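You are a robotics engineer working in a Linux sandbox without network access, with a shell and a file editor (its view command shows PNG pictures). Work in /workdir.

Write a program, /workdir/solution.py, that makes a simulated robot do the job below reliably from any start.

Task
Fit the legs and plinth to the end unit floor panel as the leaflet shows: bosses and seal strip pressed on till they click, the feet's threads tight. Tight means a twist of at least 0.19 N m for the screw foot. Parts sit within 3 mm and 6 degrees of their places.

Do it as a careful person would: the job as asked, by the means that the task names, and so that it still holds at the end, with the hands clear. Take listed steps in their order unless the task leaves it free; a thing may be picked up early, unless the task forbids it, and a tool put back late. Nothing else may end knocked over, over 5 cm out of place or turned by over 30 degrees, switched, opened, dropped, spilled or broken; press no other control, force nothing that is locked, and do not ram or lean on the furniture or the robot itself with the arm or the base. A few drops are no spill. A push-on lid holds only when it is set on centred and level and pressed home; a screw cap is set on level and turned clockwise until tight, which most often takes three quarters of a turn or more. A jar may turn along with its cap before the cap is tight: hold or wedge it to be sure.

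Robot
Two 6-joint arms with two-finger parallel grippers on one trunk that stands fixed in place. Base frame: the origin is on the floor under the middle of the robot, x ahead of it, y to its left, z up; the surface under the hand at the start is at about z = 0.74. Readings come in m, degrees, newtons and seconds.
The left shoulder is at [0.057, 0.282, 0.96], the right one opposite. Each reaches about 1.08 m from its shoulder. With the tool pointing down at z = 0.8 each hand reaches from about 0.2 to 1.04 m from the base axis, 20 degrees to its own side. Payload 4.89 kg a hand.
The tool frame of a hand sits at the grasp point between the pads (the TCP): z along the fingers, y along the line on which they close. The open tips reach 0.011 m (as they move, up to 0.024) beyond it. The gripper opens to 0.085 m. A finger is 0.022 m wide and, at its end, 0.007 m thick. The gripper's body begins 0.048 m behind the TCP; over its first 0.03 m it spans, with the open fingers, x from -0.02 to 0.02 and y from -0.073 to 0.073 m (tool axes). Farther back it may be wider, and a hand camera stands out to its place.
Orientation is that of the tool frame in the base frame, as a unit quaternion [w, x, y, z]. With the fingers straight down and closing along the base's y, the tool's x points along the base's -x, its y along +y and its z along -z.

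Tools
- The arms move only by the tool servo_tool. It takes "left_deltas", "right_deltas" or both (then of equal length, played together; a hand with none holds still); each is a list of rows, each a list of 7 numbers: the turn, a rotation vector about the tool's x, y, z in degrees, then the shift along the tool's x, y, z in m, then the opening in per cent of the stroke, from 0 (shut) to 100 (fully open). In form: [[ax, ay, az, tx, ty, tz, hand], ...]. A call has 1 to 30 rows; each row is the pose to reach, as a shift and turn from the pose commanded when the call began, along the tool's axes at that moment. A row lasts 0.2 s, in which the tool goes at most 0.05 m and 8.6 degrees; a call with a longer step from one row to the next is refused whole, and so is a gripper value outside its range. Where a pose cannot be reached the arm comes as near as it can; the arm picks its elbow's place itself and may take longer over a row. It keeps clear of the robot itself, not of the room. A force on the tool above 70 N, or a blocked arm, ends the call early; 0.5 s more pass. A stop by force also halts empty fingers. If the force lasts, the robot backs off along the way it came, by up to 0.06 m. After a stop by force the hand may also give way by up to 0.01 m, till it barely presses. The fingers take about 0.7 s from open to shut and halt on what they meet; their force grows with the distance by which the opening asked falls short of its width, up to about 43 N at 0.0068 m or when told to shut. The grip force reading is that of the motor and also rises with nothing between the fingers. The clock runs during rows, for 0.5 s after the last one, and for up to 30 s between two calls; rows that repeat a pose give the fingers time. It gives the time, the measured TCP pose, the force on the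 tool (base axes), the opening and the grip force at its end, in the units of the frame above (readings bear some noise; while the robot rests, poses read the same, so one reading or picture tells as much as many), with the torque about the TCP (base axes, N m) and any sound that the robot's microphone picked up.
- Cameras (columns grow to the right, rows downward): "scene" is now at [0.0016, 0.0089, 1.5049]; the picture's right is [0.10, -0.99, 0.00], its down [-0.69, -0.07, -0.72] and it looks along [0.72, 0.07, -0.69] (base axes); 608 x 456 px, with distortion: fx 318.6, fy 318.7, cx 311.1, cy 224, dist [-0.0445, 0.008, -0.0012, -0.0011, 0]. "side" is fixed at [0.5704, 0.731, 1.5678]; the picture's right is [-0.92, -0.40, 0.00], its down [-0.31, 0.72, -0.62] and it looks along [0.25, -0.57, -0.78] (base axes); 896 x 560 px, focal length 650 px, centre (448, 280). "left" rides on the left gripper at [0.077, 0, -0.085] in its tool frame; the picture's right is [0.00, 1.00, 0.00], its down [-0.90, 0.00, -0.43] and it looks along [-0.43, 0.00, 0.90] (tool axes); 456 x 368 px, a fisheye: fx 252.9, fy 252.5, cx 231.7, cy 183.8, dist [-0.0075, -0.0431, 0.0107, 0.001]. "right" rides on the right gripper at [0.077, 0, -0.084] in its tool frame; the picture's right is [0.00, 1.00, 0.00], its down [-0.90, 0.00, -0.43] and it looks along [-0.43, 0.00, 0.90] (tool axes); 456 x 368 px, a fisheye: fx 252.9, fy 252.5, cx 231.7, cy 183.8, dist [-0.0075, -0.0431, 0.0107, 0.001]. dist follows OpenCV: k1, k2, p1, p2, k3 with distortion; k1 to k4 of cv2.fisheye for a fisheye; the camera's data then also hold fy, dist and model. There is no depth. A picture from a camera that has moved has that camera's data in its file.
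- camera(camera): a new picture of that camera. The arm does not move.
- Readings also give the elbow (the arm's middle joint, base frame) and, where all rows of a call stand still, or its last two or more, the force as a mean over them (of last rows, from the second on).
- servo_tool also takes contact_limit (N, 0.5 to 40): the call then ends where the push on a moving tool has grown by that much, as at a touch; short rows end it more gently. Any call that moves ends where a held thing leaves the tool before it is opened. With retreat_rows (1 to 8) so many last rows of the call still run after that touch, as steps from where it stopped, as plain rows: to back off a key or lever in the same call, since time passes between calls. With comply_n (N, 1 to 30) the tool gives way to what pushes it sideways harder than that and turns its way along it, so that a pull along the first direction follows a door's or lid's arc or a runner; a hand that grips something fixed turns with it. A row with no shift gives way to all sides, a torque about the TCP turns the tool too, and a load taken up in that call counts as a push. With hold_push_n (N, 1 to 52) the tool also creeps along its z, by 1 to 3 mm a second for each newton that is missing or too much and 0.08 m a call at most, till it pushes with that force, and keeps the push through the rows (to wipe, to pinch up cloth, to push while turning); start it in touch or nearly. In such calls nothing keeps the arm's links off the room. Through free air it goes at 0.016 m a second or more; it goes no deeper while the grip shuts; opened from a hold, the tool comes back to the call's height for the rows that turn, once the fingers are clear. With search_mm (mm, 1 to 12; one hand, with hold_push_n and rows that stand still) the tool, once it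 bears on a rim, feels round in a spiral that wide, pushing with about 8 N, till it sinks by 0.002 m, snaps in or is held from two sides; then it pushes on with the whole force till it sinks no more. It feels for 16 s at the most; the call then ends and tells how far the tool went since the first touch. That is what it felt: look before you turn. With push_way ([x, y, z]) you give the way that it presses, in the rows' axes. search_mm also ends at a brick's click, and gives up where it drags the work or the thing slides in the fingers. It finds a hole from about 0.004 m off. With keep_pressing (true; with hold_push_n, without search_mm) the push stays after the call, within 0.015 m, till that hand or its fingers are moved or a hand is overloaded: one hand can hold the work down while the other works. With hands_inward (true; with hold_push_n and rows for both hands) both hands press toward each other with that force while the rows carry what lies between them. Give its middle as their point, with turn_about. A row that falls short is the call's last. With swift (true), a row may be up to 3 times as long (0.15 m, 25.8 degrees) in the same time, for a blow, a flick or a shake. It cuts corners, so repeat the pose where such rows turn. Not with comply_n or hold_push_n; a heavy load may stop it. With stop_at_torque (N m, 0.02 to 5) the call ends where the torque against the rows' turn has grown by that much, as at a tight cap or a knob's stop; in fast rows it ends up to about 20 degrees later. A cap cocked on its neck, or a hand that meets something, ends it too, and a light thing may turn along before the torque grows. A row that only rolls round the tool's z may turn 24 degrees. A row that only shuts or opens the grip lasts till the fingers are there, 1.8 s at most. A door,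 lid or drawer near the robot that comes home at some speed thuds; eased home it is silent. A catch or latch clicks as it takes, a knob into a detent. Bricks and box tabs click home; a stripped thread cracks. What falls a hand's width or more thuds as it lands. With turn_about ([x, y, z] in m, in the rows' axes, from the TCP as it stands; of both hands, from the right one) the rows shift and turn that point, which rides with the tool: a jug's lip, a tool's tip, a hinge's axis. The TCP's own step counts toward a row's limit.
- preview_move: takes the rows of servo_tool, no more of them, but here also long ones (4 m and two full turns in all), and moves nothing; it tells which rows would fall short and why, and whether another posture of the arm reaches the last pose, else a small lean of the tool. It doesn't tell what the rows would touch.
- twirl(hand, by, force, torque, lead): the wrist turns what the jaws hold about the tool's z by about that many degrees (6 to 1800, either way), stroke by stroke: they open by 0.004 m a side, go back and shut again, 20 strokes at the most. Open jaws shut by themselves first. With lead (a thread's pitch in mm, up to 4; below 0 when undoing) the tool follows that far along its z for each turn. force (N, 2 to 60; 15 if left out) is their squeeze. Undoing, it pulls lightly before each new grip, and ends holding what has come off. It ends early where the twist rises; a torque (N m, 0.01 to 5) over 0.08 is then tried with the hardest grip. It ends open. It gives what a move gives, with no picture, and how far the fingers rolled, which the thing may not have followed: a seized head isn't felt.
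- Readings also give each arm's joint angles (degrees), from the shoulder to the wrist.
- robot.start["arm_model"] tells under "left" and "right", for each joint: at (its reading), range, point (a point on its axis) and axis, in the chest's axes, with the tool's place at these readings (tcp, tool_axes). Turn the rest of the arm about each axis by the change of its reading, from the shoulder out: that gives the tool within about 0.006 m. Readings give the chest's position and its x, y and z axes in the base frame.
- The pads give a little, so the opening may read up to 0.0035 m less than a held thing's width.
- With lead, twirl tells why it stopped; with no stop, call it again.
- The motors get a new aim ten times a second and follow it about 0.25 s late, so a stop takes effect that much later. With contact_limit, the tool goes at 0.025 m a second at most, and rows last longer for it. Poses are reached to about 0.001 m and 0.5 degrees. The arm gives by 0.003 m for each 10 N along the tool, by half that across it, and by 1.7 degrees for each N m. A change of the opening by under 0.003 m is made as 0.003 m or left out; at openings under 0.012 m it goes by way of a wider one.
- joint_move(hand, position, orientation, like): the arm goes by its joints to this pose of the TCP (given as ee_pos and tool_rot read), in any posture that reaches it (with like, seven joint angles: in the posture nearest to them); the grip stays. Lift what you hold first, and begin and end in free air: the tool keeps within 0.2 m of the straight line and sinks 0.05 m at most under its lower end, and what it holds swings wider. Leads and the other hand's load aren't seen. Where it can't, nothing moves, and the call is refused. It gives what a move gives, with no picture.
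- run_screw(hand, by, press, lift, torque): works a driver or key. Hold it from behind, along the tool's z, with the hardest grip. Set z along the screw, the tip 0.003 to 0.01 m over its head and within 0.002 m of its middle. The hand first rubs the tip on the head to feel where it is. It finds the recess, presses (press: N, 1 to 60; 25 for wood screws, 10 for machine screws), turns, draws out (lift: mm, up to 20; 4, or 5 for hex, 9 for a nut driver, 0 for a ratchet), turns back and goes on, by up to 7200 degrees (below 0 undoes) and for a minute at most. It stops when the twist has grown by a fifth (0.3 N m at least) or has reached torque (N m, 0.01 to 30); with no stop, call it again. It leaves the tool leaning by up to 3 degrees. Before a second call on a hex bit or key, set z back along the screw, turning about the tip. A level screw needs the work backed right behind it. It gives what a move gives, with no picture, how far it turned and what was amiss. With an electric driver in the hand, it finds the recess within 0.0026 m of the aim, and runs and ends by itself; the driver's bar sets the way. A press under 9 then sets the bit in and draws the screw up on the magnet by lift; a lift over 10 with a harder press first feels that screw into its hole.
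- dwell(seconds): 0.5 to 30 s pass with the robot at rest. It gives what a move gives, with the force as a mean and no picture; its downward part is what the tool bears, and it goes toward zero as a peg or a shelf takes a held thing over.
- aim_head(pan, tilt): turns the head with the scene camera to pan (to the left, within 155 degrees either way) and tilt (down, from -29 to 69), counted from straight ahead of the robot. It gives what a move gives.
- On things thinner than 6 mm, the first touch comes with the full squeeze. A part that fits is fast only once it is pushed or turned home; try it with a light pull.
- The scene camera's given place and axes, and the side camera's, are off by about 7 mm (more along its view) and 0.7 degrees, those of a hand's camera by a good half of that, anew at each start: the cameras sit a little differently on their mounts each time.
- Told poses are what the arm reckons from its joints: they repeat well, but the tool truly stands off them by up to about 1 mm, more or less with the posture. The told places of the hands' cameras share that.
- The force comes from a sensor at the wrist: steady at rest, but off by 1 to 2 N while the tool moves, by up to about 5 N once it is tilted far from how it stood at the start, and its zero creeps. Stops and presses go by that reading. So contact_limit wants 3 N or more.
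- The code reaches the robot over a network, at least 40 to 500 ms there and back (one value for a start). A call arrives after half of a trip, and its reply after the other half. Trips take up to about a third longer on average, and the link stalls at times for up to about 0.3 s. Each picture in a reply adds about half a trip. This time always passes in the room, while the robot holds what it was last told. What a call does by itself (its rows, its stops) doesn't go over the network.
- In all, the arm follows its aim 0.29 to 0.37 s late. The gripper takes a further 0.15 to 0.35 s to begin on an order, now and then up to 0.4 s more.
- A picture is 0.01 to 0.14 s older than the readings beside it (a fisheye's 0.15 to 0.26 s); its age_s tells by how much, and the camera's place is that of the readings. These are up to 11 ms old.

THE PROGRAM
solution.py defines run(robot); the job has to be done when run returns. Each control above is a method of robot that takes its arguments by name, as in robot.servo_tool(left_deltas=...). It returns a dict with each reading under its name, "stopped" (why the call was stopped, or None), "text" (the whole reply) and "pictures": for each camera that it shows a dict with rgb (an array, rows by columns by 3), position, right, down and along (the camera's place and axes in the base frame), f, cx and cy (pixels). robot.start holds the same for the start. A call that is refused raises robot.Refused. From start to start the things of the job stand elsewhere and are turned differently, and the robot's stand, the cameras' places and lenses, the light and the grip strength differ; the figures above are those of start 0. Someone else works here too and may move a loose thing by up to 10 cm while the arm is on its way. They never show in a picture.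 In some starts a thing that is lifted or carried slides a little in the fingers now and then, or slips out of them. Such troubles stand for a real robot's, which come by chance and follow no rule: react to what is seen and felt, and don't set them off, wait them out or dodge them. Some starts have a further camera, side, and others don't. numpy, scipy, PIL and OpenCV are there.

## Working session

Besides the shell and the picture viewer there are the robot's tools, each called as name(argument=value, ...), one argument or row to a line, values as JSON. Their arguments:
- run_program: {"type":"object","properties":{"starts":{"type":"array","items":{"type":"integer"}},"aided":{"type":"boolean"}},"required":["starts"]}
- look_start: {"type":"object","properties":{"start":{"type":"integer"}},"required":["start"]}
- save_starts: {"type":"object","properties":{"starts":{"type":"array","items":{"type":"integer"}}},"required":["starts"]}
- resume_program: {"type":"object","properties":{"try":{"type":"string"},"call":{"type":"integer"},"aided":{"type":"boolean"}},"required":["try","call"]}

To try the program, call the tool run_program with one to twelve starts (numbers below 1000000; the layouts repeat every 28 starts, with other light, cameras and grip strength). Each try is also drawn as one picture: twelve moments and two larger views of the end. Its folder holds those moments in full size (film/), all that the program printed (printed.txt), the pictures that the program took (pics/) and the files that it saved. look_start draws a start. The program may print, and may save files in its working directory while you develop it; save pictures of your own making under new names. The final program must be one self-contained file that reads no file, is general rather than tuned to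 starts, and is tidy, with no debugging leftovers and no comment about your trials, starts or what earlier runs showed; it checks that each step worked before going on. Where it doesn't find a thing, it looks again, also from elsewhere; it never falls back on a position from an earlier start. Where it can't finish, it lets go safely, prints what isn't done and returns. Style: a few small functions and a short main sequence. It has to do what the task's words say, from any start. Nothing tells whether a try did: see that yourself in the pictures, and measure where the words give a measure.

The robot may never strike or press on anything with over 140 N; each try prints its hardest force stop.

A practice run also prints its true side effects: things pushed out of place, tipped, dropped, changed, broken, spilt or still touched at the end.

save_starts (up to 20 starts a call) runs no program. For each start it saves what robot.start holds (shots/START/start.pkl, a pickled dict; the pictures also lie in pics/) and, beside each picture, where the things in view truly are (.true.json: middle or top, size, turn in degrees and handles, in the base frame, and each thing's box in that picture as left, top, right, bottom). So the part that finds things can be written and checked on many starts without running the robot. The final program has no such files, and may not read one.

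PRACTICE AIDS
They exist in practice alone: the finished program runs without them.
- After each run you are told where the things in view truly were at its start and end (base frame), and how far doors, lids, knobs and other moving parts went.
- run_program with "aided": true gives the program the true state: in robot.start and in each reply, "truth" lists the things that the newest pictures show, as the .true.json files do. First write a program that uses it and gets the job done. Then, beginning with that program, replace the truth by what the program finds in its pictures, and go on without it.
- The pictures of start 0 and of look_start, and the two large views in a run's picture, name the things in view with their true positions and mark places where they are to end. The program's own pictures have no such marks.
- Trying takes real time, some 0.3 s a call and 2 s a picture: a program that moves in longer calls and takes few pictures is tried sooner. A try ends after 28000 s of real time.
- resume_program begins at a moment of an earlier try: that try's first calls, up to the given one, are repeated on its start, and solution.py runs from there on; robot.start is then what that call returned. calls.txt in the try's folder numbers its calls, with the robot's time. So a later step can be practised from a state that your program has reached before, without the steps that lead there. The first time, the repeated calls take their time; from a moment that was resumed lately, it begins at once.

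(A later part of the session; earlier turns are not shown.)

View /workdir/v/a.png

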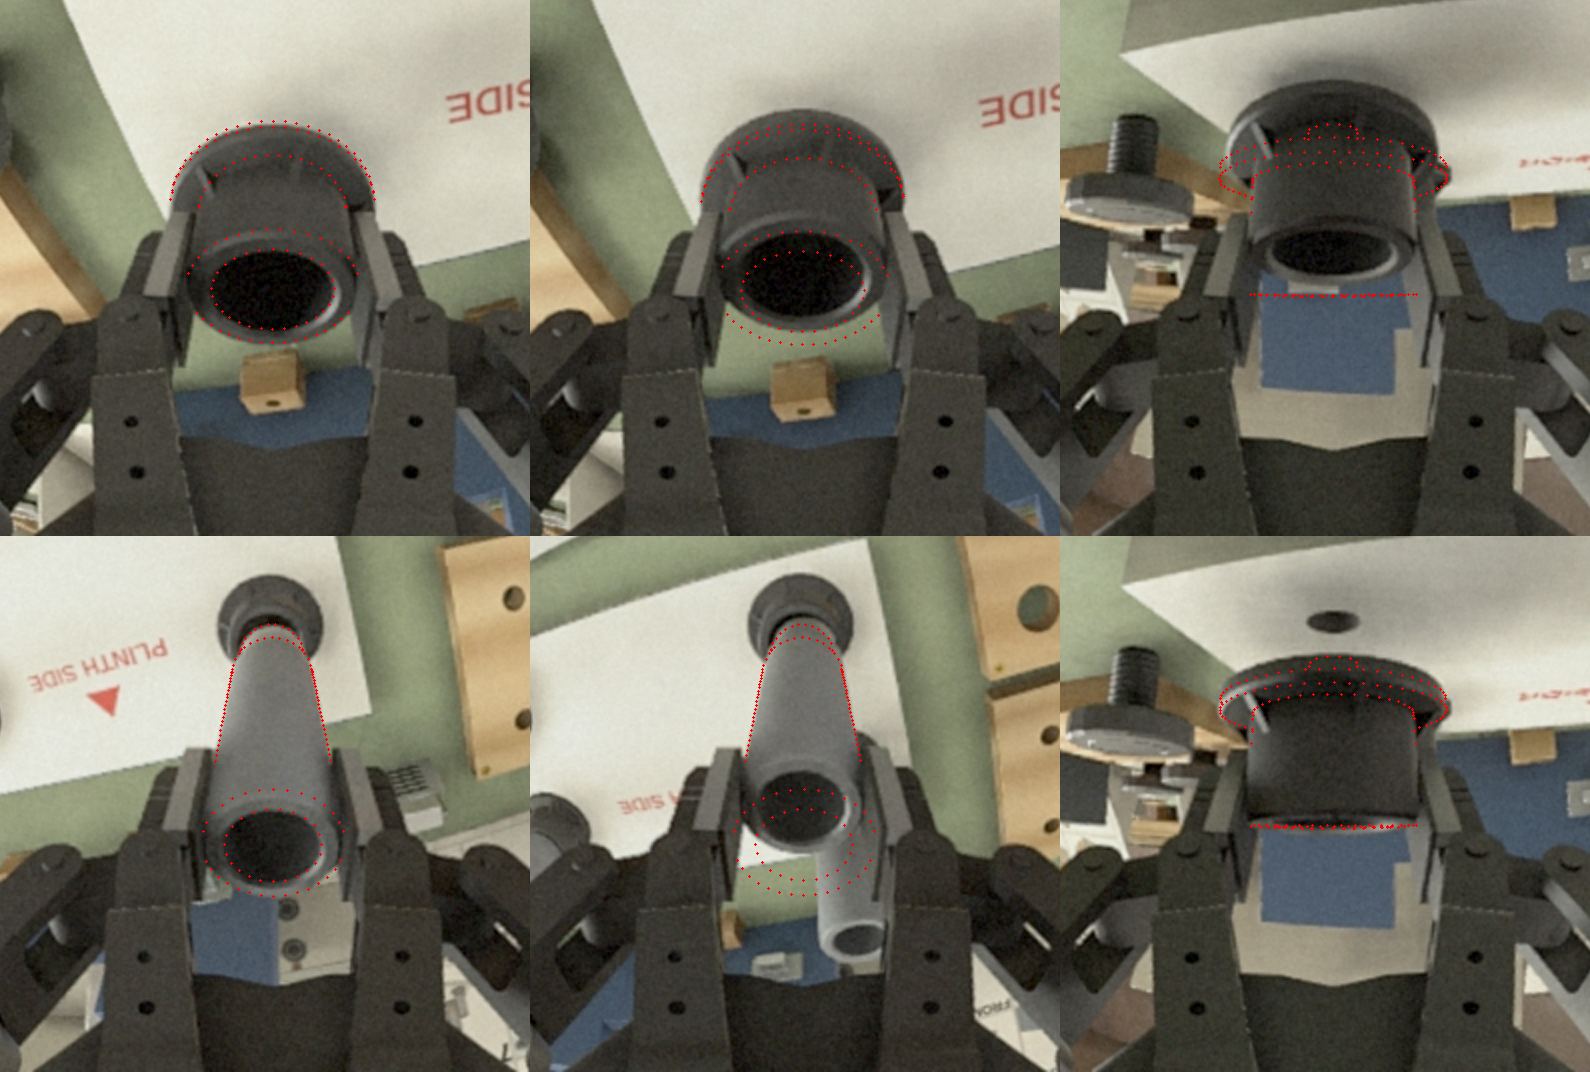

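```bash
cd /workdir && ls src && wc -l src/*.py && cat build.sh && cat src/i_skills.py
```

```text
a_geometry.py
b_hand.py
c_parts.py
d_view.py
d_w_search.py
e_room.py
f_arm.py
g_cell.py
h_plan.py
i_skills.py
j_steps.py
k_feet.py
l_main.py
  146 src/a_geometry.py
   30 src/b_hand.py
   74 src/c_parts.py
  150 src/d_view.py
  213 src/d_w_search.py
   30 src/e_room.py
  219 src/f_arm.py
  135 src/g_cell.py
  153 src/h_plan.py
  109 src/i_skills.py
  177 src/j_steps.py
  149 src/k_feet.py
   71 src/l_main.py
 1656 total
#!/bin/bash
# build.sh [extra.py [state.pkl]] : development build
cd /workdir; cat src/[a-z]_*.py dev_head.py $1 > solution.py
if [ -n "$2" ]; then echo "STATE = '$(base64 -w0 $2)'" >> solution.py; fi
python3 -c "import ast;ast.parse(open('solution.py').read())"


# ---------------------------------------------------------------- taking, carrying and letting go

class Hold:
    """A part in a hand: offset is its pose in the tool's frame, home where it was taken from."""

    def __init__(self, move, tool):
        self.arm, self.part, self.grip = move.arm, move.part, move.grip
        self.home = tool @ inv(move.grip.pose)
        self.clear_height = self.home[2, 3] + lift(move.part)
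        x, _, z = (inv(self.arm.pose) @ tool)[:3, 3]
        self.offset = shift(x, 0, z) @ inv(move.grip.pose)

    @property
    def pose(self):
        return self.arm.pose @ self.offset

    @property
    def firm(self):
        return abs(self.arm.opening - self.grip.width) < 0.005

    def check(self):
        if not self.firm:
            raise Trouble("the %s is not in the fingers" % self.part.shape.name)

    def move(self, pose, **options):
        self.arm.line(pose @ inv(self.offset), **options)
        self.check()

    def push(self, force, rows=8):
        self.arm.press(force, [self.arm.pose] * rows)
        self.check()

    def height(self, goal):
        return self.pose[2, 3] - goal[2, 3]


def grasp(cell, move):
    """Takes hold of a part, with a last look at it on the way."""
    arm, part, grip = move.arm, move.part, move.grip
    tool = move.start @ grip.pose
    part.misses.append(tool)
    cell.rest(cell.other(arm))
    cell.travel(arm, tool @ shift(z=-BACK_OFF), grip.width + grip.spare)
    view = arm.look()
    pose, score = resettle(part.shape, part.pose, [view], cell.others(part))
    log("k%d" % keep("hover", view, parts=dump(cell), index=cell.parts.index(part), pose=pose), "reach", part.shape.name, arm.name, "cost %.1f lean %d score %.2f" % (move.cost, 180 - tilt(tool), score), "moved", mm(shift(*-part.pose[:3, 3]) @ pose @ inv(part.pose) @ shift(*part.pose[:3, 3])), "at", 1000 * pose[:3, 3], true_of(cell, part.shape, pose))
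    unsure = part.shape is STRIP and np.linalg.norm((pose - part.pose)[:3, 3]) > 0.004  # its ends are out of sight
    if not part.fitted and (score < STILL_THERE or unsure):
        raise Trouble("the %s is not where it was" % part.shape.name)
    tool, part.pose = pose @ inv(part.pose) @ tool, pose
    arm.close_in(tool, grip.width + grip.spare)
    arm.fingers(STROKE if grip.spare < 0 else 0)
    hold = cell.hold = Hold(move, tool)
    arm.clicked = False
    log("  width", arm.opening, "off", 1000 * as_vector(inv(tool) @ arm.pose)[:3], arm.force)
    hold.check()
    part.misses.pop()
    return hold


def pick(cell, move):
    hold = grasp(cell, move)
    hold.move(shift(z=lift(move.part)) @ hold.pose, step=0.01)
    return hold


def inspect(cell, hold):
    """Takes a picture and finds how the part really sits in the fingers; it may have slid or tipped in them."""
    view, shape, tool = hold.arm.look(), hold.part.shape, hold.arm.pose
    hold.check()
    spread = [0.004, 0.0005, 0.0001, 1, 0.03 if shape is STRIP else 5, 1]
    best, most = fit(shape, hold.pose, [view], spread, tool, (8, 6, 4, 3, 2, 2))
    log("  k%d held %.2f" % (keep("held", view, parts=dump(cell), index=cell.parts.index(hold.part), nominal=hold.pose, pose=best, tool=tool), most), mm(inv(tool) @ best @ inv(hold.pose) @ tool), true_of(cell, shape, best))
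    for x, z, tip in itertools.product((0, 0.005, -0.005), (0, 0.004, 0.008, -0.004), (0, 8, -8)):
        start = tool @ shift(x, 0, z) @ turn(Y, tip) @ hold.offset
        pose, score = fit(shape, start, [view], [0.003, 0.0005, 0.003, 1, 4, 1], tool, (5, 3, 2, 2))
        slide = as_vector(inv(tool) @ pose @ inv(hold.offset))
        score -= 0.05 + 10 * np.linalg.norm(slide[:3]) + 0.003 * np.linalg.norm(slide[3:])
        if score > most:
            best, most = pose, score
            log("    SLID? %.2f" % most, mm(inv(tool) @ best @ inv(hold.offset)), true_of(cell, shape, best))
    hold.offset = inv(tool) @ best
    return view


def carry(cell, hold, pose):
    cell.travel(hold.arm, pose @ inv(hold.offset))
    hold.check()
    return inspect(cell, hold)


def let_go(cell, hold, pose):
    hold.part.pose, cell.hold = pose, None
    hold.arm.withdraw()


def set_down(cell, hold, pose):
    above = shift(z=lift(Part(hold.part.shape, pose))) @ pose
    carry(cell, hold, above)
    hold.move(shift(z=-0.004) @ above)
    hold.move(shift(z=-0.005) @ pose, contact_limit=4)
    log("  set down at", 1000 * hold.height(pose), hold.arm.force)
    let_go(cell, hold, pose)


def park(cell, move):
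    set_down(cell, pick(cell, move), move.goal)
```

```bash
cd /workdir && cat src/j_steps.py
```

```text
# ---------------------------------------------------------------- fitting a part

PLINTH = (BOARD, GRILLE, STRIP)
# The pushes (N) that send a part home; bosses and the strip take the next one until they click.
PUSHES = {BOSS: (30, 38), TUBE: (15,), RING: (), BOARD: (), GRILLE: (6,), STRIP: (30,), FOOT: (5,)}


def sight_assembly(cell, views):
    """Corrects the place of the panel, with all that is fitted to it."""
    panel, hold = cell.panel.pose, cell.hold
    legs = [part for part in cell.parts if part.fitted and part.shape not in PLINTH]
    whole = Shape("assembly", PANEL.solids + placed(inv(panel), solids_of(legs)), None, PANEL.marks, step=0.004)
    others = cell.others(cell.panel, *legs, hold and hold.part)
    pose, score = fit(whole, panel, views, [0.003, 0.003, 0.0005, 0.1, 0.1, 1], others=others)
    log("  k%d assembly %.2f" % (keep("assembly", views[0], parts=dump(cell), pose=pose), score), mm(inv(panel) @ pose), true_of(cell, PANEL, pose))
    if score < SEEN:
        raise Trouble("the floor panel is not where it was")
    cell.move_panel(pose)


def sight_board(cell, views):
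    """Corrects the place of the board, which stands loosely on its pegs, and of what is fitted to it."""
    board, hold = cell.board.pose, cell.hold
    riders = [part for part in cell.parts if part.shape in PLINTH and part.fitted]
    whole = Shape("plinth", placed(inv(board), solids_of(riders)), None, BOARD.marks)
    others = cell.others(*riders, hold and hold.part)
    fits = [fit(whole, board @ shift(y=y), views, [0.002, 0.003, 0.0005, 0.2, 0.05, 0.5], reaches=(5, 4, 3, 3, 2, 2), others=others)
            for y in (0, 0.005, -0.005, 0.01, -0.01)]
    pose, score = max(fits, key=lambda entry: entry[1] - 3 * np.linalg.norm((entry[0] - board)[:3, 3]))
    log("  k%s board %.2f" % ([keep("board", v, parts=dump(cell), pose=pose) for v in views], score), mm(inv(cell.panel.pose) @ pose), true_of(cell, BOARD, pose))
    if score < SEEN:
        raise Trouble("the plinth board is not where it was")
    for part in riders:
        part.pose = pose @ inv(board) @ part.pose


def line_up(cell, hold, seat):
    """Brings the part over its seat and looks at both; returns the pose in which it belongs."""
    shape, views = hold.part.shape, []
    onto_board = shape in (GRILLE, STRIP)
    for aside in (0.026, -0.026) if onto_board else (0,):
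        over = cell.panel.pose @ shift(aside, 0, ENTRY[shape] + 0.014) @ seat
        if hold.arm.slack(over @ inv(hold.offset)) > -0.005:
            views.append(carry(cell, hold, over))
            views[-1].blockers += placed(hold.pose, shape.solids)
    if not views:
        raise Trouble("the place of the %s is out of reach" % shape.name)
    sight_assembly(cell, views)
    if not onto_board:
        return cell.panel.pose @ seat
    sight_board(cell, views)
    return cell.board.pose @ inv(seats(BOARD)[0]) @ seat


def aims(hold, goal):
    """The goal, then poses a little aside of it, the likeliest first."""
    shape = hold.part.shape
    step = 0.002 if shape is BOARD else 0.001
    across = unit(hold.arm.pose[:3, 1] * [1, 1, 0])
    cells = itertools.product([0] if shape is STRIP else range(-3, 4), range(-3, 4))
    return [shift(*step * (a * np.cross(across, Z) + b * across)) @ goal
            for a, b in sorted(cells, key=lambda c: np.hypot(c[0], 1.3 * c[1]))]


def lower(hold, aim):
    """Lowers the part till it touches, and eases it past catches; tells whether it went in."""
    shape = hold.part.shape
    for _ in range(4):
        hold.move(shift(z=-0.006) @ aim, contact_limit=7 if shape is BOARD else 5)
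        stuck = hold.height(aim)
        log("    touch", 1000 * (hold.pose - aim)[:3, 3], hold.arm.force)
        if stuck < min(ENTRY[shape] - 0.004, 0.008):
            return True
        if shape in PLINTH and stuck > ENTRY[shape] - 0.005:
            return False
        hold.push(5, 3)
        if hold.height(aim) > stuck - 0.001:
            return False
    return False


def enter(cell, hold, seat):
    """Puts the part into its seat, with a new look and a wider search each time that it won't go; returns its pose."""
    above = shift(z=ENTRY[hold.part.shape] + 0.005)
    for count in (5, 11, 21):
        goal = hold.part.pose = line_up(cell, hold, seat)
        hold.move(shift(z=0.004) @ above @ goal)
        hold.clear_height = hold.pose[2, 3] + 0.005
        for aim in aims(hold, goal)[:count]:
            log("   aim", 1000 * (aim - goal)[:2, 3])
            hold.move(above @ aim)
            if lower(hold, aim):
                return goal
            hold.move(shift(z=-hold.height(above @ aim)) @ hold.pose)
    raise Trouble("the %s does not go in" % hold.part.shape.name)


def press_home(hold):
    """Pushes the part into its seat. The strip clicks only where its ends are flush, so it is tried along the board."""
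    shape, arm, start = hold.part.shape, hold.arm, hold.pose
    for along in (0, 2, -2, 4, -4, 6, -6, 8, -8, 10, -10) if shape is STRIP else (0,):
        if along and not arm.clicked:
            hold.move(shift(z=0.003) @ hold.pose)
            hold.move(start @ shift(0, along / 1000, 0.003))
            hold.move(start @ shift(0, along / 1000, -0.004), contact_limit=4)
        for force in PUSHES[shape]:
            if not arm.clicked:
                hold.push(force)
                log("   home", along, arm.clicked, 1000 * (hold.pose - start)[:3, 3], arm.force)
                hold.push(1, 4)
    if shape in (BOSS, STRIP) and not arm.clicked:
        raise Trouble("the %s did not click" % shape.name)


def confirm(cell, arm, part):
    """Looks whether a part has stayed in its seat after the hand has let go."""
    pose, score = fit(part.shape, part.pose, [arm.look()], [0.002, 0.002, 0.002, 1, 1, 4], others=cell.others(part))
    off = as_vector(inv(part.pose) @ pose)
    if score < 0.35 or np.linalg.norm(off[:3]) > 0.007 or np.linalg.norm(off[3:]) > 8:
        raise Trouble("the %s is not seen in its seat" % part.shape.name)


def choose(cell, shape, seat):
    """The best move of a loose part to the seat. Where there is none, or it is too dear, one is set down anew first."""
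    loose = [part for part in cell.all(shape) if not part.fitted]
    loose = [part for part in loose if np.linalg.norm((part.pose - cell.panel.pose @ seat)[:3, 3]) < 0.02] or loose
    best = first = None
    for part in loose:
        best = fitting_move(cell, part, seat, limit=best.cost if best else 20) or best
    if not best or best.cost > 6:
        for part in loose:
            first = stopover_move(cell, part, seat, first.cost if first else best.cost - 1 if best else 20) or first
    if first:
        park(cell, first)
        best = fitting_move(cell, first.part, seat)
    return best


def fit_part(cell, shape, seat):
    move = choose(cell, shape, seat)
    if not move:
        raise Trouble("no %s was found that a hand can bring to its place" % shape.name)
    seat = inv(cell.panel.pose) @ move.goal
    hold = pick(cell, move)
    goal = enter(cell, hold, seat)
    press_home(hold)
    let_go(cell, hold, goal)
    log("  after", after(cell, move.part, move.arm))
    if not move.arm.clicked:
        confirm(cell, move.arm, move.part)
    move.part.fitted = True


def centre_board(cell):
    """Looks at the plinth, and slides it along to its place by the strip if it has strayed."""
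    for _ in range(3):
        x, y = cell.board.pose[:2, 3]
        arm = cell.arms[int(y < 0)]
        views = sum((cell.look_from(arm, (x - 0.13, y + side, 1.06), (x - 0.02, y + side), 0) for side in (0.08, -0.08)), [])
        if not views:
            raise Trouble("the plinth cannot be seen")
        sight_assembly(cell, views)
        sight_board(cell, views)
        panel, strip = cell.panel.pose, cell.all(STRIP)[0]
        astray = (inv(panel) @ cell.board.pose)[1, 3]
        if abs(astray) < 0.0015:
            return
        back = shift(*-astray * panel[:3, 1])
        move = best_move(cell.arms, strip, [(0, pose) for pose in alike(STRIP, strip.pose)], 0, cell.room(strip))
        if not move:
            raise Trouble("the plinth cannot be reached")
        hold = grasp(cell, move)
        hold.move(back @ hold.pose)
        let_go(cell, hold, strip.pose)
    raise Trouble("the plinth does not stay in its place")
```

```bash
cd /workdir && cat src/a_geometry.py src/b_hand.py src/c_parts.py src/d_view.py
```

```text
import itertools
from collections import namedtuple

import cv2
import numpy as np
from scipy import ndimage
from scipy.spatial import cKDTree
from scipy.spatial.transform import Rotation

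# ---------------------------------------------------------------- poses (4 x 4 matrices, m and degrees)

X, Y, Z = np.eye(3)
inv = np.linalg.inv


def unit(v):
    return v / (np.linalg.norm(v, axis=-1, keepdims=True) + 1e-12)


def shift(x=0.0, y=0.0, z=0.0):
    T = np.eye(4)
    T[:3, 3] = x, y, z
    return T


def turn(axis, degrees):
    T = np.eye(4)
    T[:3, :3] = Rotation.from_rotvec(unit(np.asarray(axis, float)) * np.radians(degrees)).as_matrix()
    return T


def nudge(v):
    """The pose of a shift v[:3] and a rotation vector v[3:] in degrees."""
    T = shift(*v[:3])
    T[:3, :3] = Rotation.from_rotvec(np.radians(v[3:6])).as_matrix()
    return T


def as_vector(T):
    return np.r_[T[:3, 3], np.degrees(Rotation.from_matrix(T[:3, :3]).as_rotvec())]


def apply(T, points):
    return np.asarray(points, float) @ T[:3, :3].T + T[:3, 3]


def heading(v):
    return np.degrees(np.arctan2(v[1], v[0]))


def tilt(T):
    return np.degrees(np.arccos(np.clip(T[2, 2], -1, 1)))


def wrap(degrees):
    return (degrees + 180) % 360 - 180


# ---------------------------------------------------------------- solids: boxes and upright cylinders

Solid = namedtuple("Solid", "pose half round")


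def box(x0, x1, y0, y1, z0, z1):
    lo, hi = np.array([x0, y0, z0]), np.array([x1, y1, z1])
    return Solid(shift(*(lo + hi) / 2), np.abs(hi - lo) / 2, False)


def rod(radius, z0, z1, x=0.0, y=0.0):
    return Solid(shift(x, y, (z0 + z1) / 2), np.array([radius, radius, abs(z1 - z0) / 2]), True)


def placed(T, solids):
    return [s._replace(pose=T @ s.pose) for s in solids]


def distance(solids, points):
    """Signed distance from each point to the nearest solid."""
    best = np.full(len(points), 1.0)
    for s in solids:
        p = (points - s.pose[:3, 3]) @ s.pose[:3, :3]
        if s.round:
            d = np.c_[np.hypot(p[:, 0], p[:, 1]) - s.half[0], np.abs(p[:, 2]) - s.half[2]]
        else:
            d = np.abs(p) - s.half
        best = np.minimum(best, np.linalg.norm(np.maximum(d, 0), axis=1) + np.minimum(d.max(1), 0))
    return best


def hidden(solids, eye, points, grow=0.0):
    """Whether a solid stands between the eye and each point."""
    out = np.zeros(len(points), bool)
    for s in solids:
        o = (eye - s.pose[:3, 3]) @ s.pose[:3, :3]
        d = (points - eye) @ s.pose[:3, :3] + 1e-12
        half = s.half + grow
        a, b = (-half - o) / d, (half - o) / d
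        near, far = np.minimum(a, b).max(1), np.maximum(a, b).min(1)
        if s.round:
            dd, od = (d[:, :2] ** 2).sum(1), d[:, :2] @ o[:2]
            root = np.sqrt(np.maximum(od ** 2 - dd * (o[:2] @ o[:2] - half[0] ** 2), 0))
            near, far = np.maximum(near, (-od - root) / dd), np.minimum(far, (-od + root) / dd)
        out |= np.maximum(near, 0) < np.minimum(far, 1)
    return out


def lattice(solids, step):
    """Points that fill the solids, their surfaces included."""
    points = []
    for s in solids:
        axes = [np.linspace(-h, h, int(2 * h / step) + 2) for h in s.half]
        p = np.stack(np.meshgrid(*axes), -1).reshape(-1, 3)
        if s.round:
            p[:, :2] *= (np.abs(p[:, :2]).max(1) / (np.hypot(p[:, 0], p[:, 1]) + 1e-12))[:, None]
        points.append(apply(s.pose, p))
    return np.vstack(points)


def outline(solids, eye, step):
    """Points on the edges, rims and silhouettes of the solids, and the direction of the edge at each."""
    points, along = [], []

    def line(s, a, b):
        n = max(2, int(np.linalg.norm(b - a) / step))
        points.append(apply(s.pose, a + np.outer((np.arange(n) + 0.5) / n, b - a)))
        along.append(np.tile(s.pose[:3, :3] @ unit(b - a), (n, 1)))

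    for s in solids:
        if s.round:
            a = np.linspace(0, 2 * np.pi, max(12, int(2 * np.pi * s.half[0] / step)), endpoint=False)
            for z in {-s.half[2], s.half[2]}:
                points.append(apply(s.pose, np.c_[s.half[0] * np.cos(a), s.half[0] * np.sin(a), z + 0 * a]))
                along.append(np.c_[-np.sin(a), np.cos(a), 0 * a] @ s.pose[:3, :3].T)
            o = (eye - s.pose[:3, 3]) @ s.pose[:3, :3]
            if s.half[2] > 0.002 and np.hypot(o[0], o[1]) > 1.05 * s.half[0]:
                for sign in (-1, 1):
                    a = np.arctan2(o[1], o[0]) + sign * np.arccos(s.half[0] / np.hypot(o[0], o[1]))
                    p = s.half[0] * np.array([np.cos(a), np.sin(a), 0])
                    line(s, p - s.half[2] * Z, p + s.half[2] * Z)
        else:
            for i, u, v in itertools.product(range(3), (-1, 1), (-1, 1)):
                if s.half[i] > 0.002:
                    line(s, np.roll([-1, u, v], i) * s.half, np.roll([1, u, v], i) * s.half)
    return np.vstack(points), np.vstack(along)


# ---------------------------------------------------------------- the hand's shape

STROKE = 0.085
DOWN = turn(Y, 180)
CAMERA = shift(0.077, 0, -0.085) @ turn(Y, -25.5) @ turn(Z, 90)


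def tip_reach(opening):
    """How far the fingertips reach beyond the TCP."""
    return np.sqrt(0.0575 ** 2 - (opening / 2 - 0.0057) ** 2) - 0.033


def hand_solids(opening):
    w, tip = opening / 2, tip_reach(opening)
    spread = np.degrees(np.arcsin((w - 0.0057) / 0.0575))
    solids = [box(-0.031, 0.031, -0.04, 0.04, -0.09, -0.065), rod(0.039, -0.2, -0.09),
              box(-0.06, -0.03, -0.02, 0.02, -0.12, -0.08)]
    for s in (-1, 1):
        solids += [box(-0.011, 0.011, s * w, s * (w + 0.0075), tip - 0.038, tip),
                   box(-0.008, 0.008, s * w, s * (w + 0.014), tip - 0.038, tip - 0.012),
                   box(-0.0175, 0.0175, s * (w + 0.002), s * (w + 0.032), -0.06, tip - 0.037),
                   box(-0.0175, 0.0175, s * 0.02, s * (0.06 + w / 3), -0.09, -0.055)]
        solids += placed(shift(0, s * 0.013, -0.083) @ turn(X, -s * spread), [box(-0.0195, 0.0195, -0.006, 0.006, 0, 0.062)])
    return solids


CAMERA_SOLIDS = placed(CAMERA, [box(-0.014, 0.014, -0.014, 0.014, -0.028, 0.001)]) + [
    box(0.035, 0.075, -0.005, 0.005, -0.125, -0.1)]


# ---------------------------------------------------------------- the parts

TABLE = 0.74
THICKNESS = 0.018
LEGS = [(x, y) for x in (0.0335, -0.0615) for y in (0.105, -0.105)]

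# Colours as (log red/green, log blue/green, darkest, brightest), relative to the table's green.
GREEN, WOOD = (0, 0, -1.6, 0.8), (0.27, -0.12, -1.6, 0.8)
ORANGE, BLUE = (0.62, -0.48, -1.6, 0.8), (-0.22, 0.6, -2.6, 0.3)


def grey(darkest, brightest):
    return 0.07, 0.225, darkest, brightest


class Shape:
    """A kind of part. marks are further edges on it; rests are the tilts (axis, degrees) at which it can lie,
    the usual ones first; period is the turn about its z after which it looks the same (0: any turn);
    bore is the radius of a hole right through it."""

    def __init__(self, name, solids, colour, marks=(), rests=((Y, 0),), usual=1, period=360, step=0.003, bore=-1):
        self.name, self.solids, self.colour, self.marks = name, solids, colour, list(marks)
        self.drawn = solids + self.marks
        self.rests, self.usual, self.period, self.step = rests, usual, period, step
        self.points = lattice(solids, 0.008)
        self.middle = self.points.mean(0)
        cloud = np.random.default_rng(0).uniform(self.points.min(0) - 0.016, self.points.max(0) + 0.016, (20000, 3))
        depth = np.maximum(distance(solids, cloud), bore - np.hypot(cloud[:, 0], cloud[:, 1]))
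        self.inside, self.around = cloud[depth < -0.001][:90], cloud[(depth > 0.007) & (depth < 0.016)][:110]


def both(make):
    return [solid for s in (1, -1) for solid in make(s)]


PANEL = Shape("floor panel", [box(-0.0995, 0.0995, -0.15, 0.15, -THICKNESS, 0)], grey(0.1, 1.2),
              [rod(0.007, 0, 0, x, y) for x, y in LEGS], step=0.004)
BOSS = Shape("leg boss", [rod(0.029, 0, 0.003), rod(0.0207, 0.003, 0.0315), rod(0.0065, -0.011, 0)], grey(-3.5, -0.4),
             [rod(0.0147, 0.0315, 0.0315)], [(Y, 0), (Y, 26), (Y, 106), (Y, 180)], usual=2, period=0)
TUBE = Shape("leg tube", [rod(0.0163, 0.026, 0.13), rod(0.0142, 0, 0.026)], grey(-3.5, 0.35),
             [rod(0.011, 0.13, 0.13)], [(Y, 0), (Y, 90)], period=0)
FOOT = Shape("screw foot", [rod(0.0277, 0.0322, 0.0402), rod(0.0263, 0.0402, 0.042), rod(0.0102, 0, 0.0322)],
             grey(-3.5, 0.1), rests=[(Y, 0), (Y, 61.5), (Y, 180)], period=0)
RING = Shape("peg ring", [rod(0.0207, 0, 0.0125), box(0.02, 0.0448, -0.006, 0.006, 0, 0.011),
                          rod(0.0032, 0.011, 0.028, 0.0401)], ORANGE,
             [rod(0.017, 0.0125, 0.0125)], [(Y, 0), (Y, 164), (X, 90), (X, -90)], step=0.002, bore=0.017)
BOARD = Shape("plinth board", [box(-0.008, 0.008, -0.15, 0.15, 0, 0.09)] + both(lambda s: [
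    box(-0.008, 0.008, s * 0.0452, s * 0.15, 0.09, 0.14), box(-0.0237, -0.008, s * 0.094, s * 0.116, 0.046, 0.054)]), BLUE,
    both(lambda s: [box(-0.009, -0.008, s * 0.085, s * 0.125, 0.0375, 0.0625)]), step=0.004)
GRILLE = Shape("vent grille", [box(-0.0076, 0.0076, -0.0442, 0.0442, 0, 0.05)] + both(lambda s: [
    box(s * 0.0085, s * 0.0111, -0.0507, 0.0507, 0, 0.039)]), grey(-1.6, 1.2), rests=[(Y, 0), (Y, 90)], period=180)
STRIP = Shape("seal strip", [box(-0.0106, 0.0106, -0.15, 0.15, 0, 0.0135)], grey(-0.7, 1.2), period=180, step=0.005)
KIT = {PANEL: 1, BOARD: 1, STRIP: 1, GRILLE: 1, RING: 2, TUBE: 4, BOSS: 4, FOOT: 4}


class Part:
    """One of the kit's parts and where it is; misses are the tool poses at which taking it has failed."""

    def __init__(self, shape, pose):
        self.shape, self.pose, self.fitted, self.misses = shape, pose, False, []

    @property
    def solids(self):
        return placed(self.pose, self.shape.solids)

    @property
    def middle(self):
        return apply(self.pose, self.shape.middle)


def solids_of(parts):
    return [solid for part in parts for solid in part.solids]


# ---------------------------------------------------------------- pictures and fitting shapes to them

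def table_tone(tone):
    """The table's colour in a picture: that of the greenest large surface."""
    lit = tone[tone[..., 2] > 3.8]
    greenness = 1.5 * lit[:, 0] + lit[:, 1]
    green = np.median(lit[greenness <= np.percentile(greenness, 6)], axis=0)
    for width in (0.09, 0.06, 0.04):
        off = np.hypot(lit[:, 0] - green[0], (lit[:, 1] - green[1]) / 1.5)
        green = np.median(lit[off <= max(width, off.min())], axis=0)
    return green


class View:
    """A picture, where it was taken, and what stood in its way."""

    def __init__(self, picture, mount, blockers=()):
        self.lens, self.mount, self.blockers = picture, mount, list(blockers)
        self.told = shift(*picture["position"])
        axes = np.column_stack([picture["right"], picture["down"], picture["along"]])
        self.told[:3, :3] = Rotation.from_matrix(axes).as_matrix()
        self.rgb = cv2.GaussianBlur(np.asarray(picture["rgb"], np.float32), (0, 0), 0.7)
        log = np.log(self.rgb + 4)
        tone = np.dstack([log[..., 0] - log[..., 1], log[..., 2] - log[..., 1], log[..., 1]])
        self.tone = tone - table_tone(tone)
        self.open_pixels = None

    @property
    def pose(self):
        return self.told @ self.mount

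    def pixels(self, local):
        """Columns and rows of points given in the camera's own frame."""
        lens, k = self.lens, self.lens.get("dist", np.zeros(5))
        x, y, z = local.T
        if lens.get("model") == "fisheye":
            r = np.hypot(x, y) + 1e-12
            t = np.minimum(np.arctan2(r, z), 1.3)
            scale = t * (1 + t * t * (k[0] + t * t * (k[1] + t * t * (k[2] + t * t * k[3])))) / r
            u, v = x * scale, y * scale
        else:
            x, y = np.clip([x, y] / np.maximum(z, 1e-3), -1.6, 1.6)
            r2 = x * x + y * y
            scale = 1 + r2 * (k[0] + r2 * (k[1] + r2 * k[4]))
            u = x * scale + 2 * k[2] * x * y + k[3] * (r2 + 2 * x * x)
            v = y * scale + 2 * k[3] * x * y + k[2] * (r2 + 2 * y * y)
        return np.c_[lens["f"] * u + lens["cx"], lens.get("fy", lens["f"]) * v + lens["cy"]]

    def project(self, points):
        return self.pixels(apply(inv(self.pose), points))

    def inside(self, uv, border=4):
        rows, columns = self.rgb.shape[:2]
        ok = ((uv > border) & (uv < np.array([columns, rows]) - 1 - border)).all(1)
        if self.lens.get("model") == "fisheye":
            ok &= np.hypot(uv[:, 0] - self.lens["cx"], uv[:, 1] - self.lens["cy"]) < 0.95 * self.lens["f"]
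        return ok

    def pixel_index(self, points):
        """Each point's index in the flattened picture; -1 if it is outside or behind the hand."""
        rows, columns = self.rgb.shape[:2]
        if self.open_pixels is None:
            blocked = np.zeros((rows, columns), np.uint8)
            for solid in self.blockers:
                corners = apply(inv(self.pose), lattice([solid], 0.01))
                cv2.fillConvexPoly(blocked, cv2.convexHull(self.pixels(corners).round().astype(np.int32)), 1)
            self.open_pixels = cv2.dilate(blocked, np.ones((7, 7), np.uint8)).ravel() == 0
        uv = self.project(points)
        index = np.where(self.inside(uv), uv[:, 1].round() * columns + uv[:, 0].round(), -1).astype(np.int32)
        return np.where(self.open_pixels[index], index, -1)

    def sample(self, image, uv):
        uv = uv.astype(np.float32)
        return cv2.remap(image, uv[..., 0], uv[..., 1], cv2.INTER_CUBIC, borderMode=cv2.BORDER_REPLICATE)

    def contour(self, shape, pose, others=()):
        """The visible edge points of a shape (in its own frame), their pixels and their normals in the picture."""
        eye = self.pose[:3, 3]
        local_eye = apply(inv(pose), eye)
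        points, along = outline(shape.drawn, local_eye, shape.step)
        keep = ~hidden(shape.solids, local_eye, points, -0.0002)
        world = apply(pose, points[keep])
        uv = self.project(world)
        tangent = unit(self.project(world + 1e-4 * along[keep] @ pose[:3, :3].T) - uv)
        ok = self.inside(uv) & ~hidden(self.blockers + list(others), eye, world, 0.0005)
        return points[keep][ok], uv[ok], tangent[ok] @ np.array([[0, 1], [-1, 0]])

    def edges(self, uv, normals, reach):
        """How far along each normal the best edge lies (pixels), and how clear it is (0 to 1)."""
        s = np.arange(-reach - 1, reach + 1.01, 0.5)
        across = uv[:, None] + s[None, :, None] * normals[:, None]
        side = normals[:, None, ::-1] * np.array([1, -1])
        line = sum(self.sample(self.rgb, across + k * side) for k in (-1, 0, 1)) / 3
        slope = np.linalg.norm(line[:, 2:] - line[:, :-2], axis=2)
        left, mid, right = slope[:, :-2], slope[:, 1:-1], slope[:, 2:]
        s, rows = s[2:-2], np.arange(len(uv))
        clear = mid / (mid + 2 + 0.06 * line[:, 2:-2].mean(2)) * ((mid >= left) & (mid > right))
        best = np.argmax(clear * np.exp(-0.5 * (s / reach) ** 2), axis=1)
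        a, b, c = left[rows, best], mid[rows, best], right[rows, best]
        return s[best] + np.clip(0.25 * (a - c) / (a - 2 * b + c - 1e-6), -0.25, 0.25), clear[rows, best]


def adjust(shape, views, model, spread, reaches, others=()):
    """Least squares on edges. model(x, view) gives the shape's pose as that view's camera would have to be shown it;
    spread is how far each x may be from zero. Returns x and the share of the outline that lies on clear edges."""
    spread = np.asarray(spread, float)
    x, support = np.zeros(len(spread)), 0.0
    for reach in reaches:
        rows, errors, weights = [], [], []
        for view in views:
            points, uv, normals = view.contour(shape, model(x, view), others)
            if len(points) < 6:
                continue
            error, clear = view.edges(uv, normals, reach)
            moved = [view.project(apply(model(x + d, view), points)) - uv for d in np.diag(spread * 1e-3)]
            rows.append(np.column_stack([(m * normals).sum(1) * 1e3 for m in moved]))
            errors.append(error)
            weights.append(clear)
        if not rows:
            return x, 0.0
        J, error, clear = np.vstack(rows), np.concatenate(errors), np.concatenate(weights)
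        step = np.zeros(len(x))
        for width in (reach, 0.5 * reach, 0.3 * reach, 0.3 * reach):
            w = clear ** 2 / (1 + ((error - J @ step) / width) ** 2) ** 2
            step = np.linalg.solve(J.T @ (w[:, None] * J) + np.eye(len(x)), J.T @ (w * error) - x / spread)
        x = x + step * spread
        support = np.mean(np.minimum(clear / 0.5, 1) * np.exp(-0.5 * ((error - J @ step) / 0.8) ** 2))
    return x, support


def fit(shape, pose, views, spread, frame=None, reaches=(6, 4, 3, 2, 2), others=()):
    """Refines a pose; spread bounds its shifts and turns along the axes of frame (the base's, at the pose's origin)."""
    frame = shift(*pose[:3, 3]) if frame is None else frame
    rest = inv(frame) @ pose
    x, support = adjust(shape, views, lambda x, view: frame @ nudge(x) @ rest, spread, reaches, others)
    return frame @ nudge(x) @ rest, support


def calibrate(views, panel):
    """Finds how one hand's camera really sits on its mount, from its views of the panel."""
    mount = views[0].mount

    def model(x, view):
        return view.pose @ inv(view.told @ mount @ nudge(x[:6])) @ panel @ nudge(x[6:])

    spread = [0.003] * 3 + [0.4] * 3 + [0.005, 0.005, 0.0003, 0.02, 0.02, 2]
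    x, support = adjust(PANEL, views, model, spread, (10, 8, 6, 4, 3, 2, 2))
    return mount @ nudge(x[:6]), panel @ nudge(x[6:]), support
```

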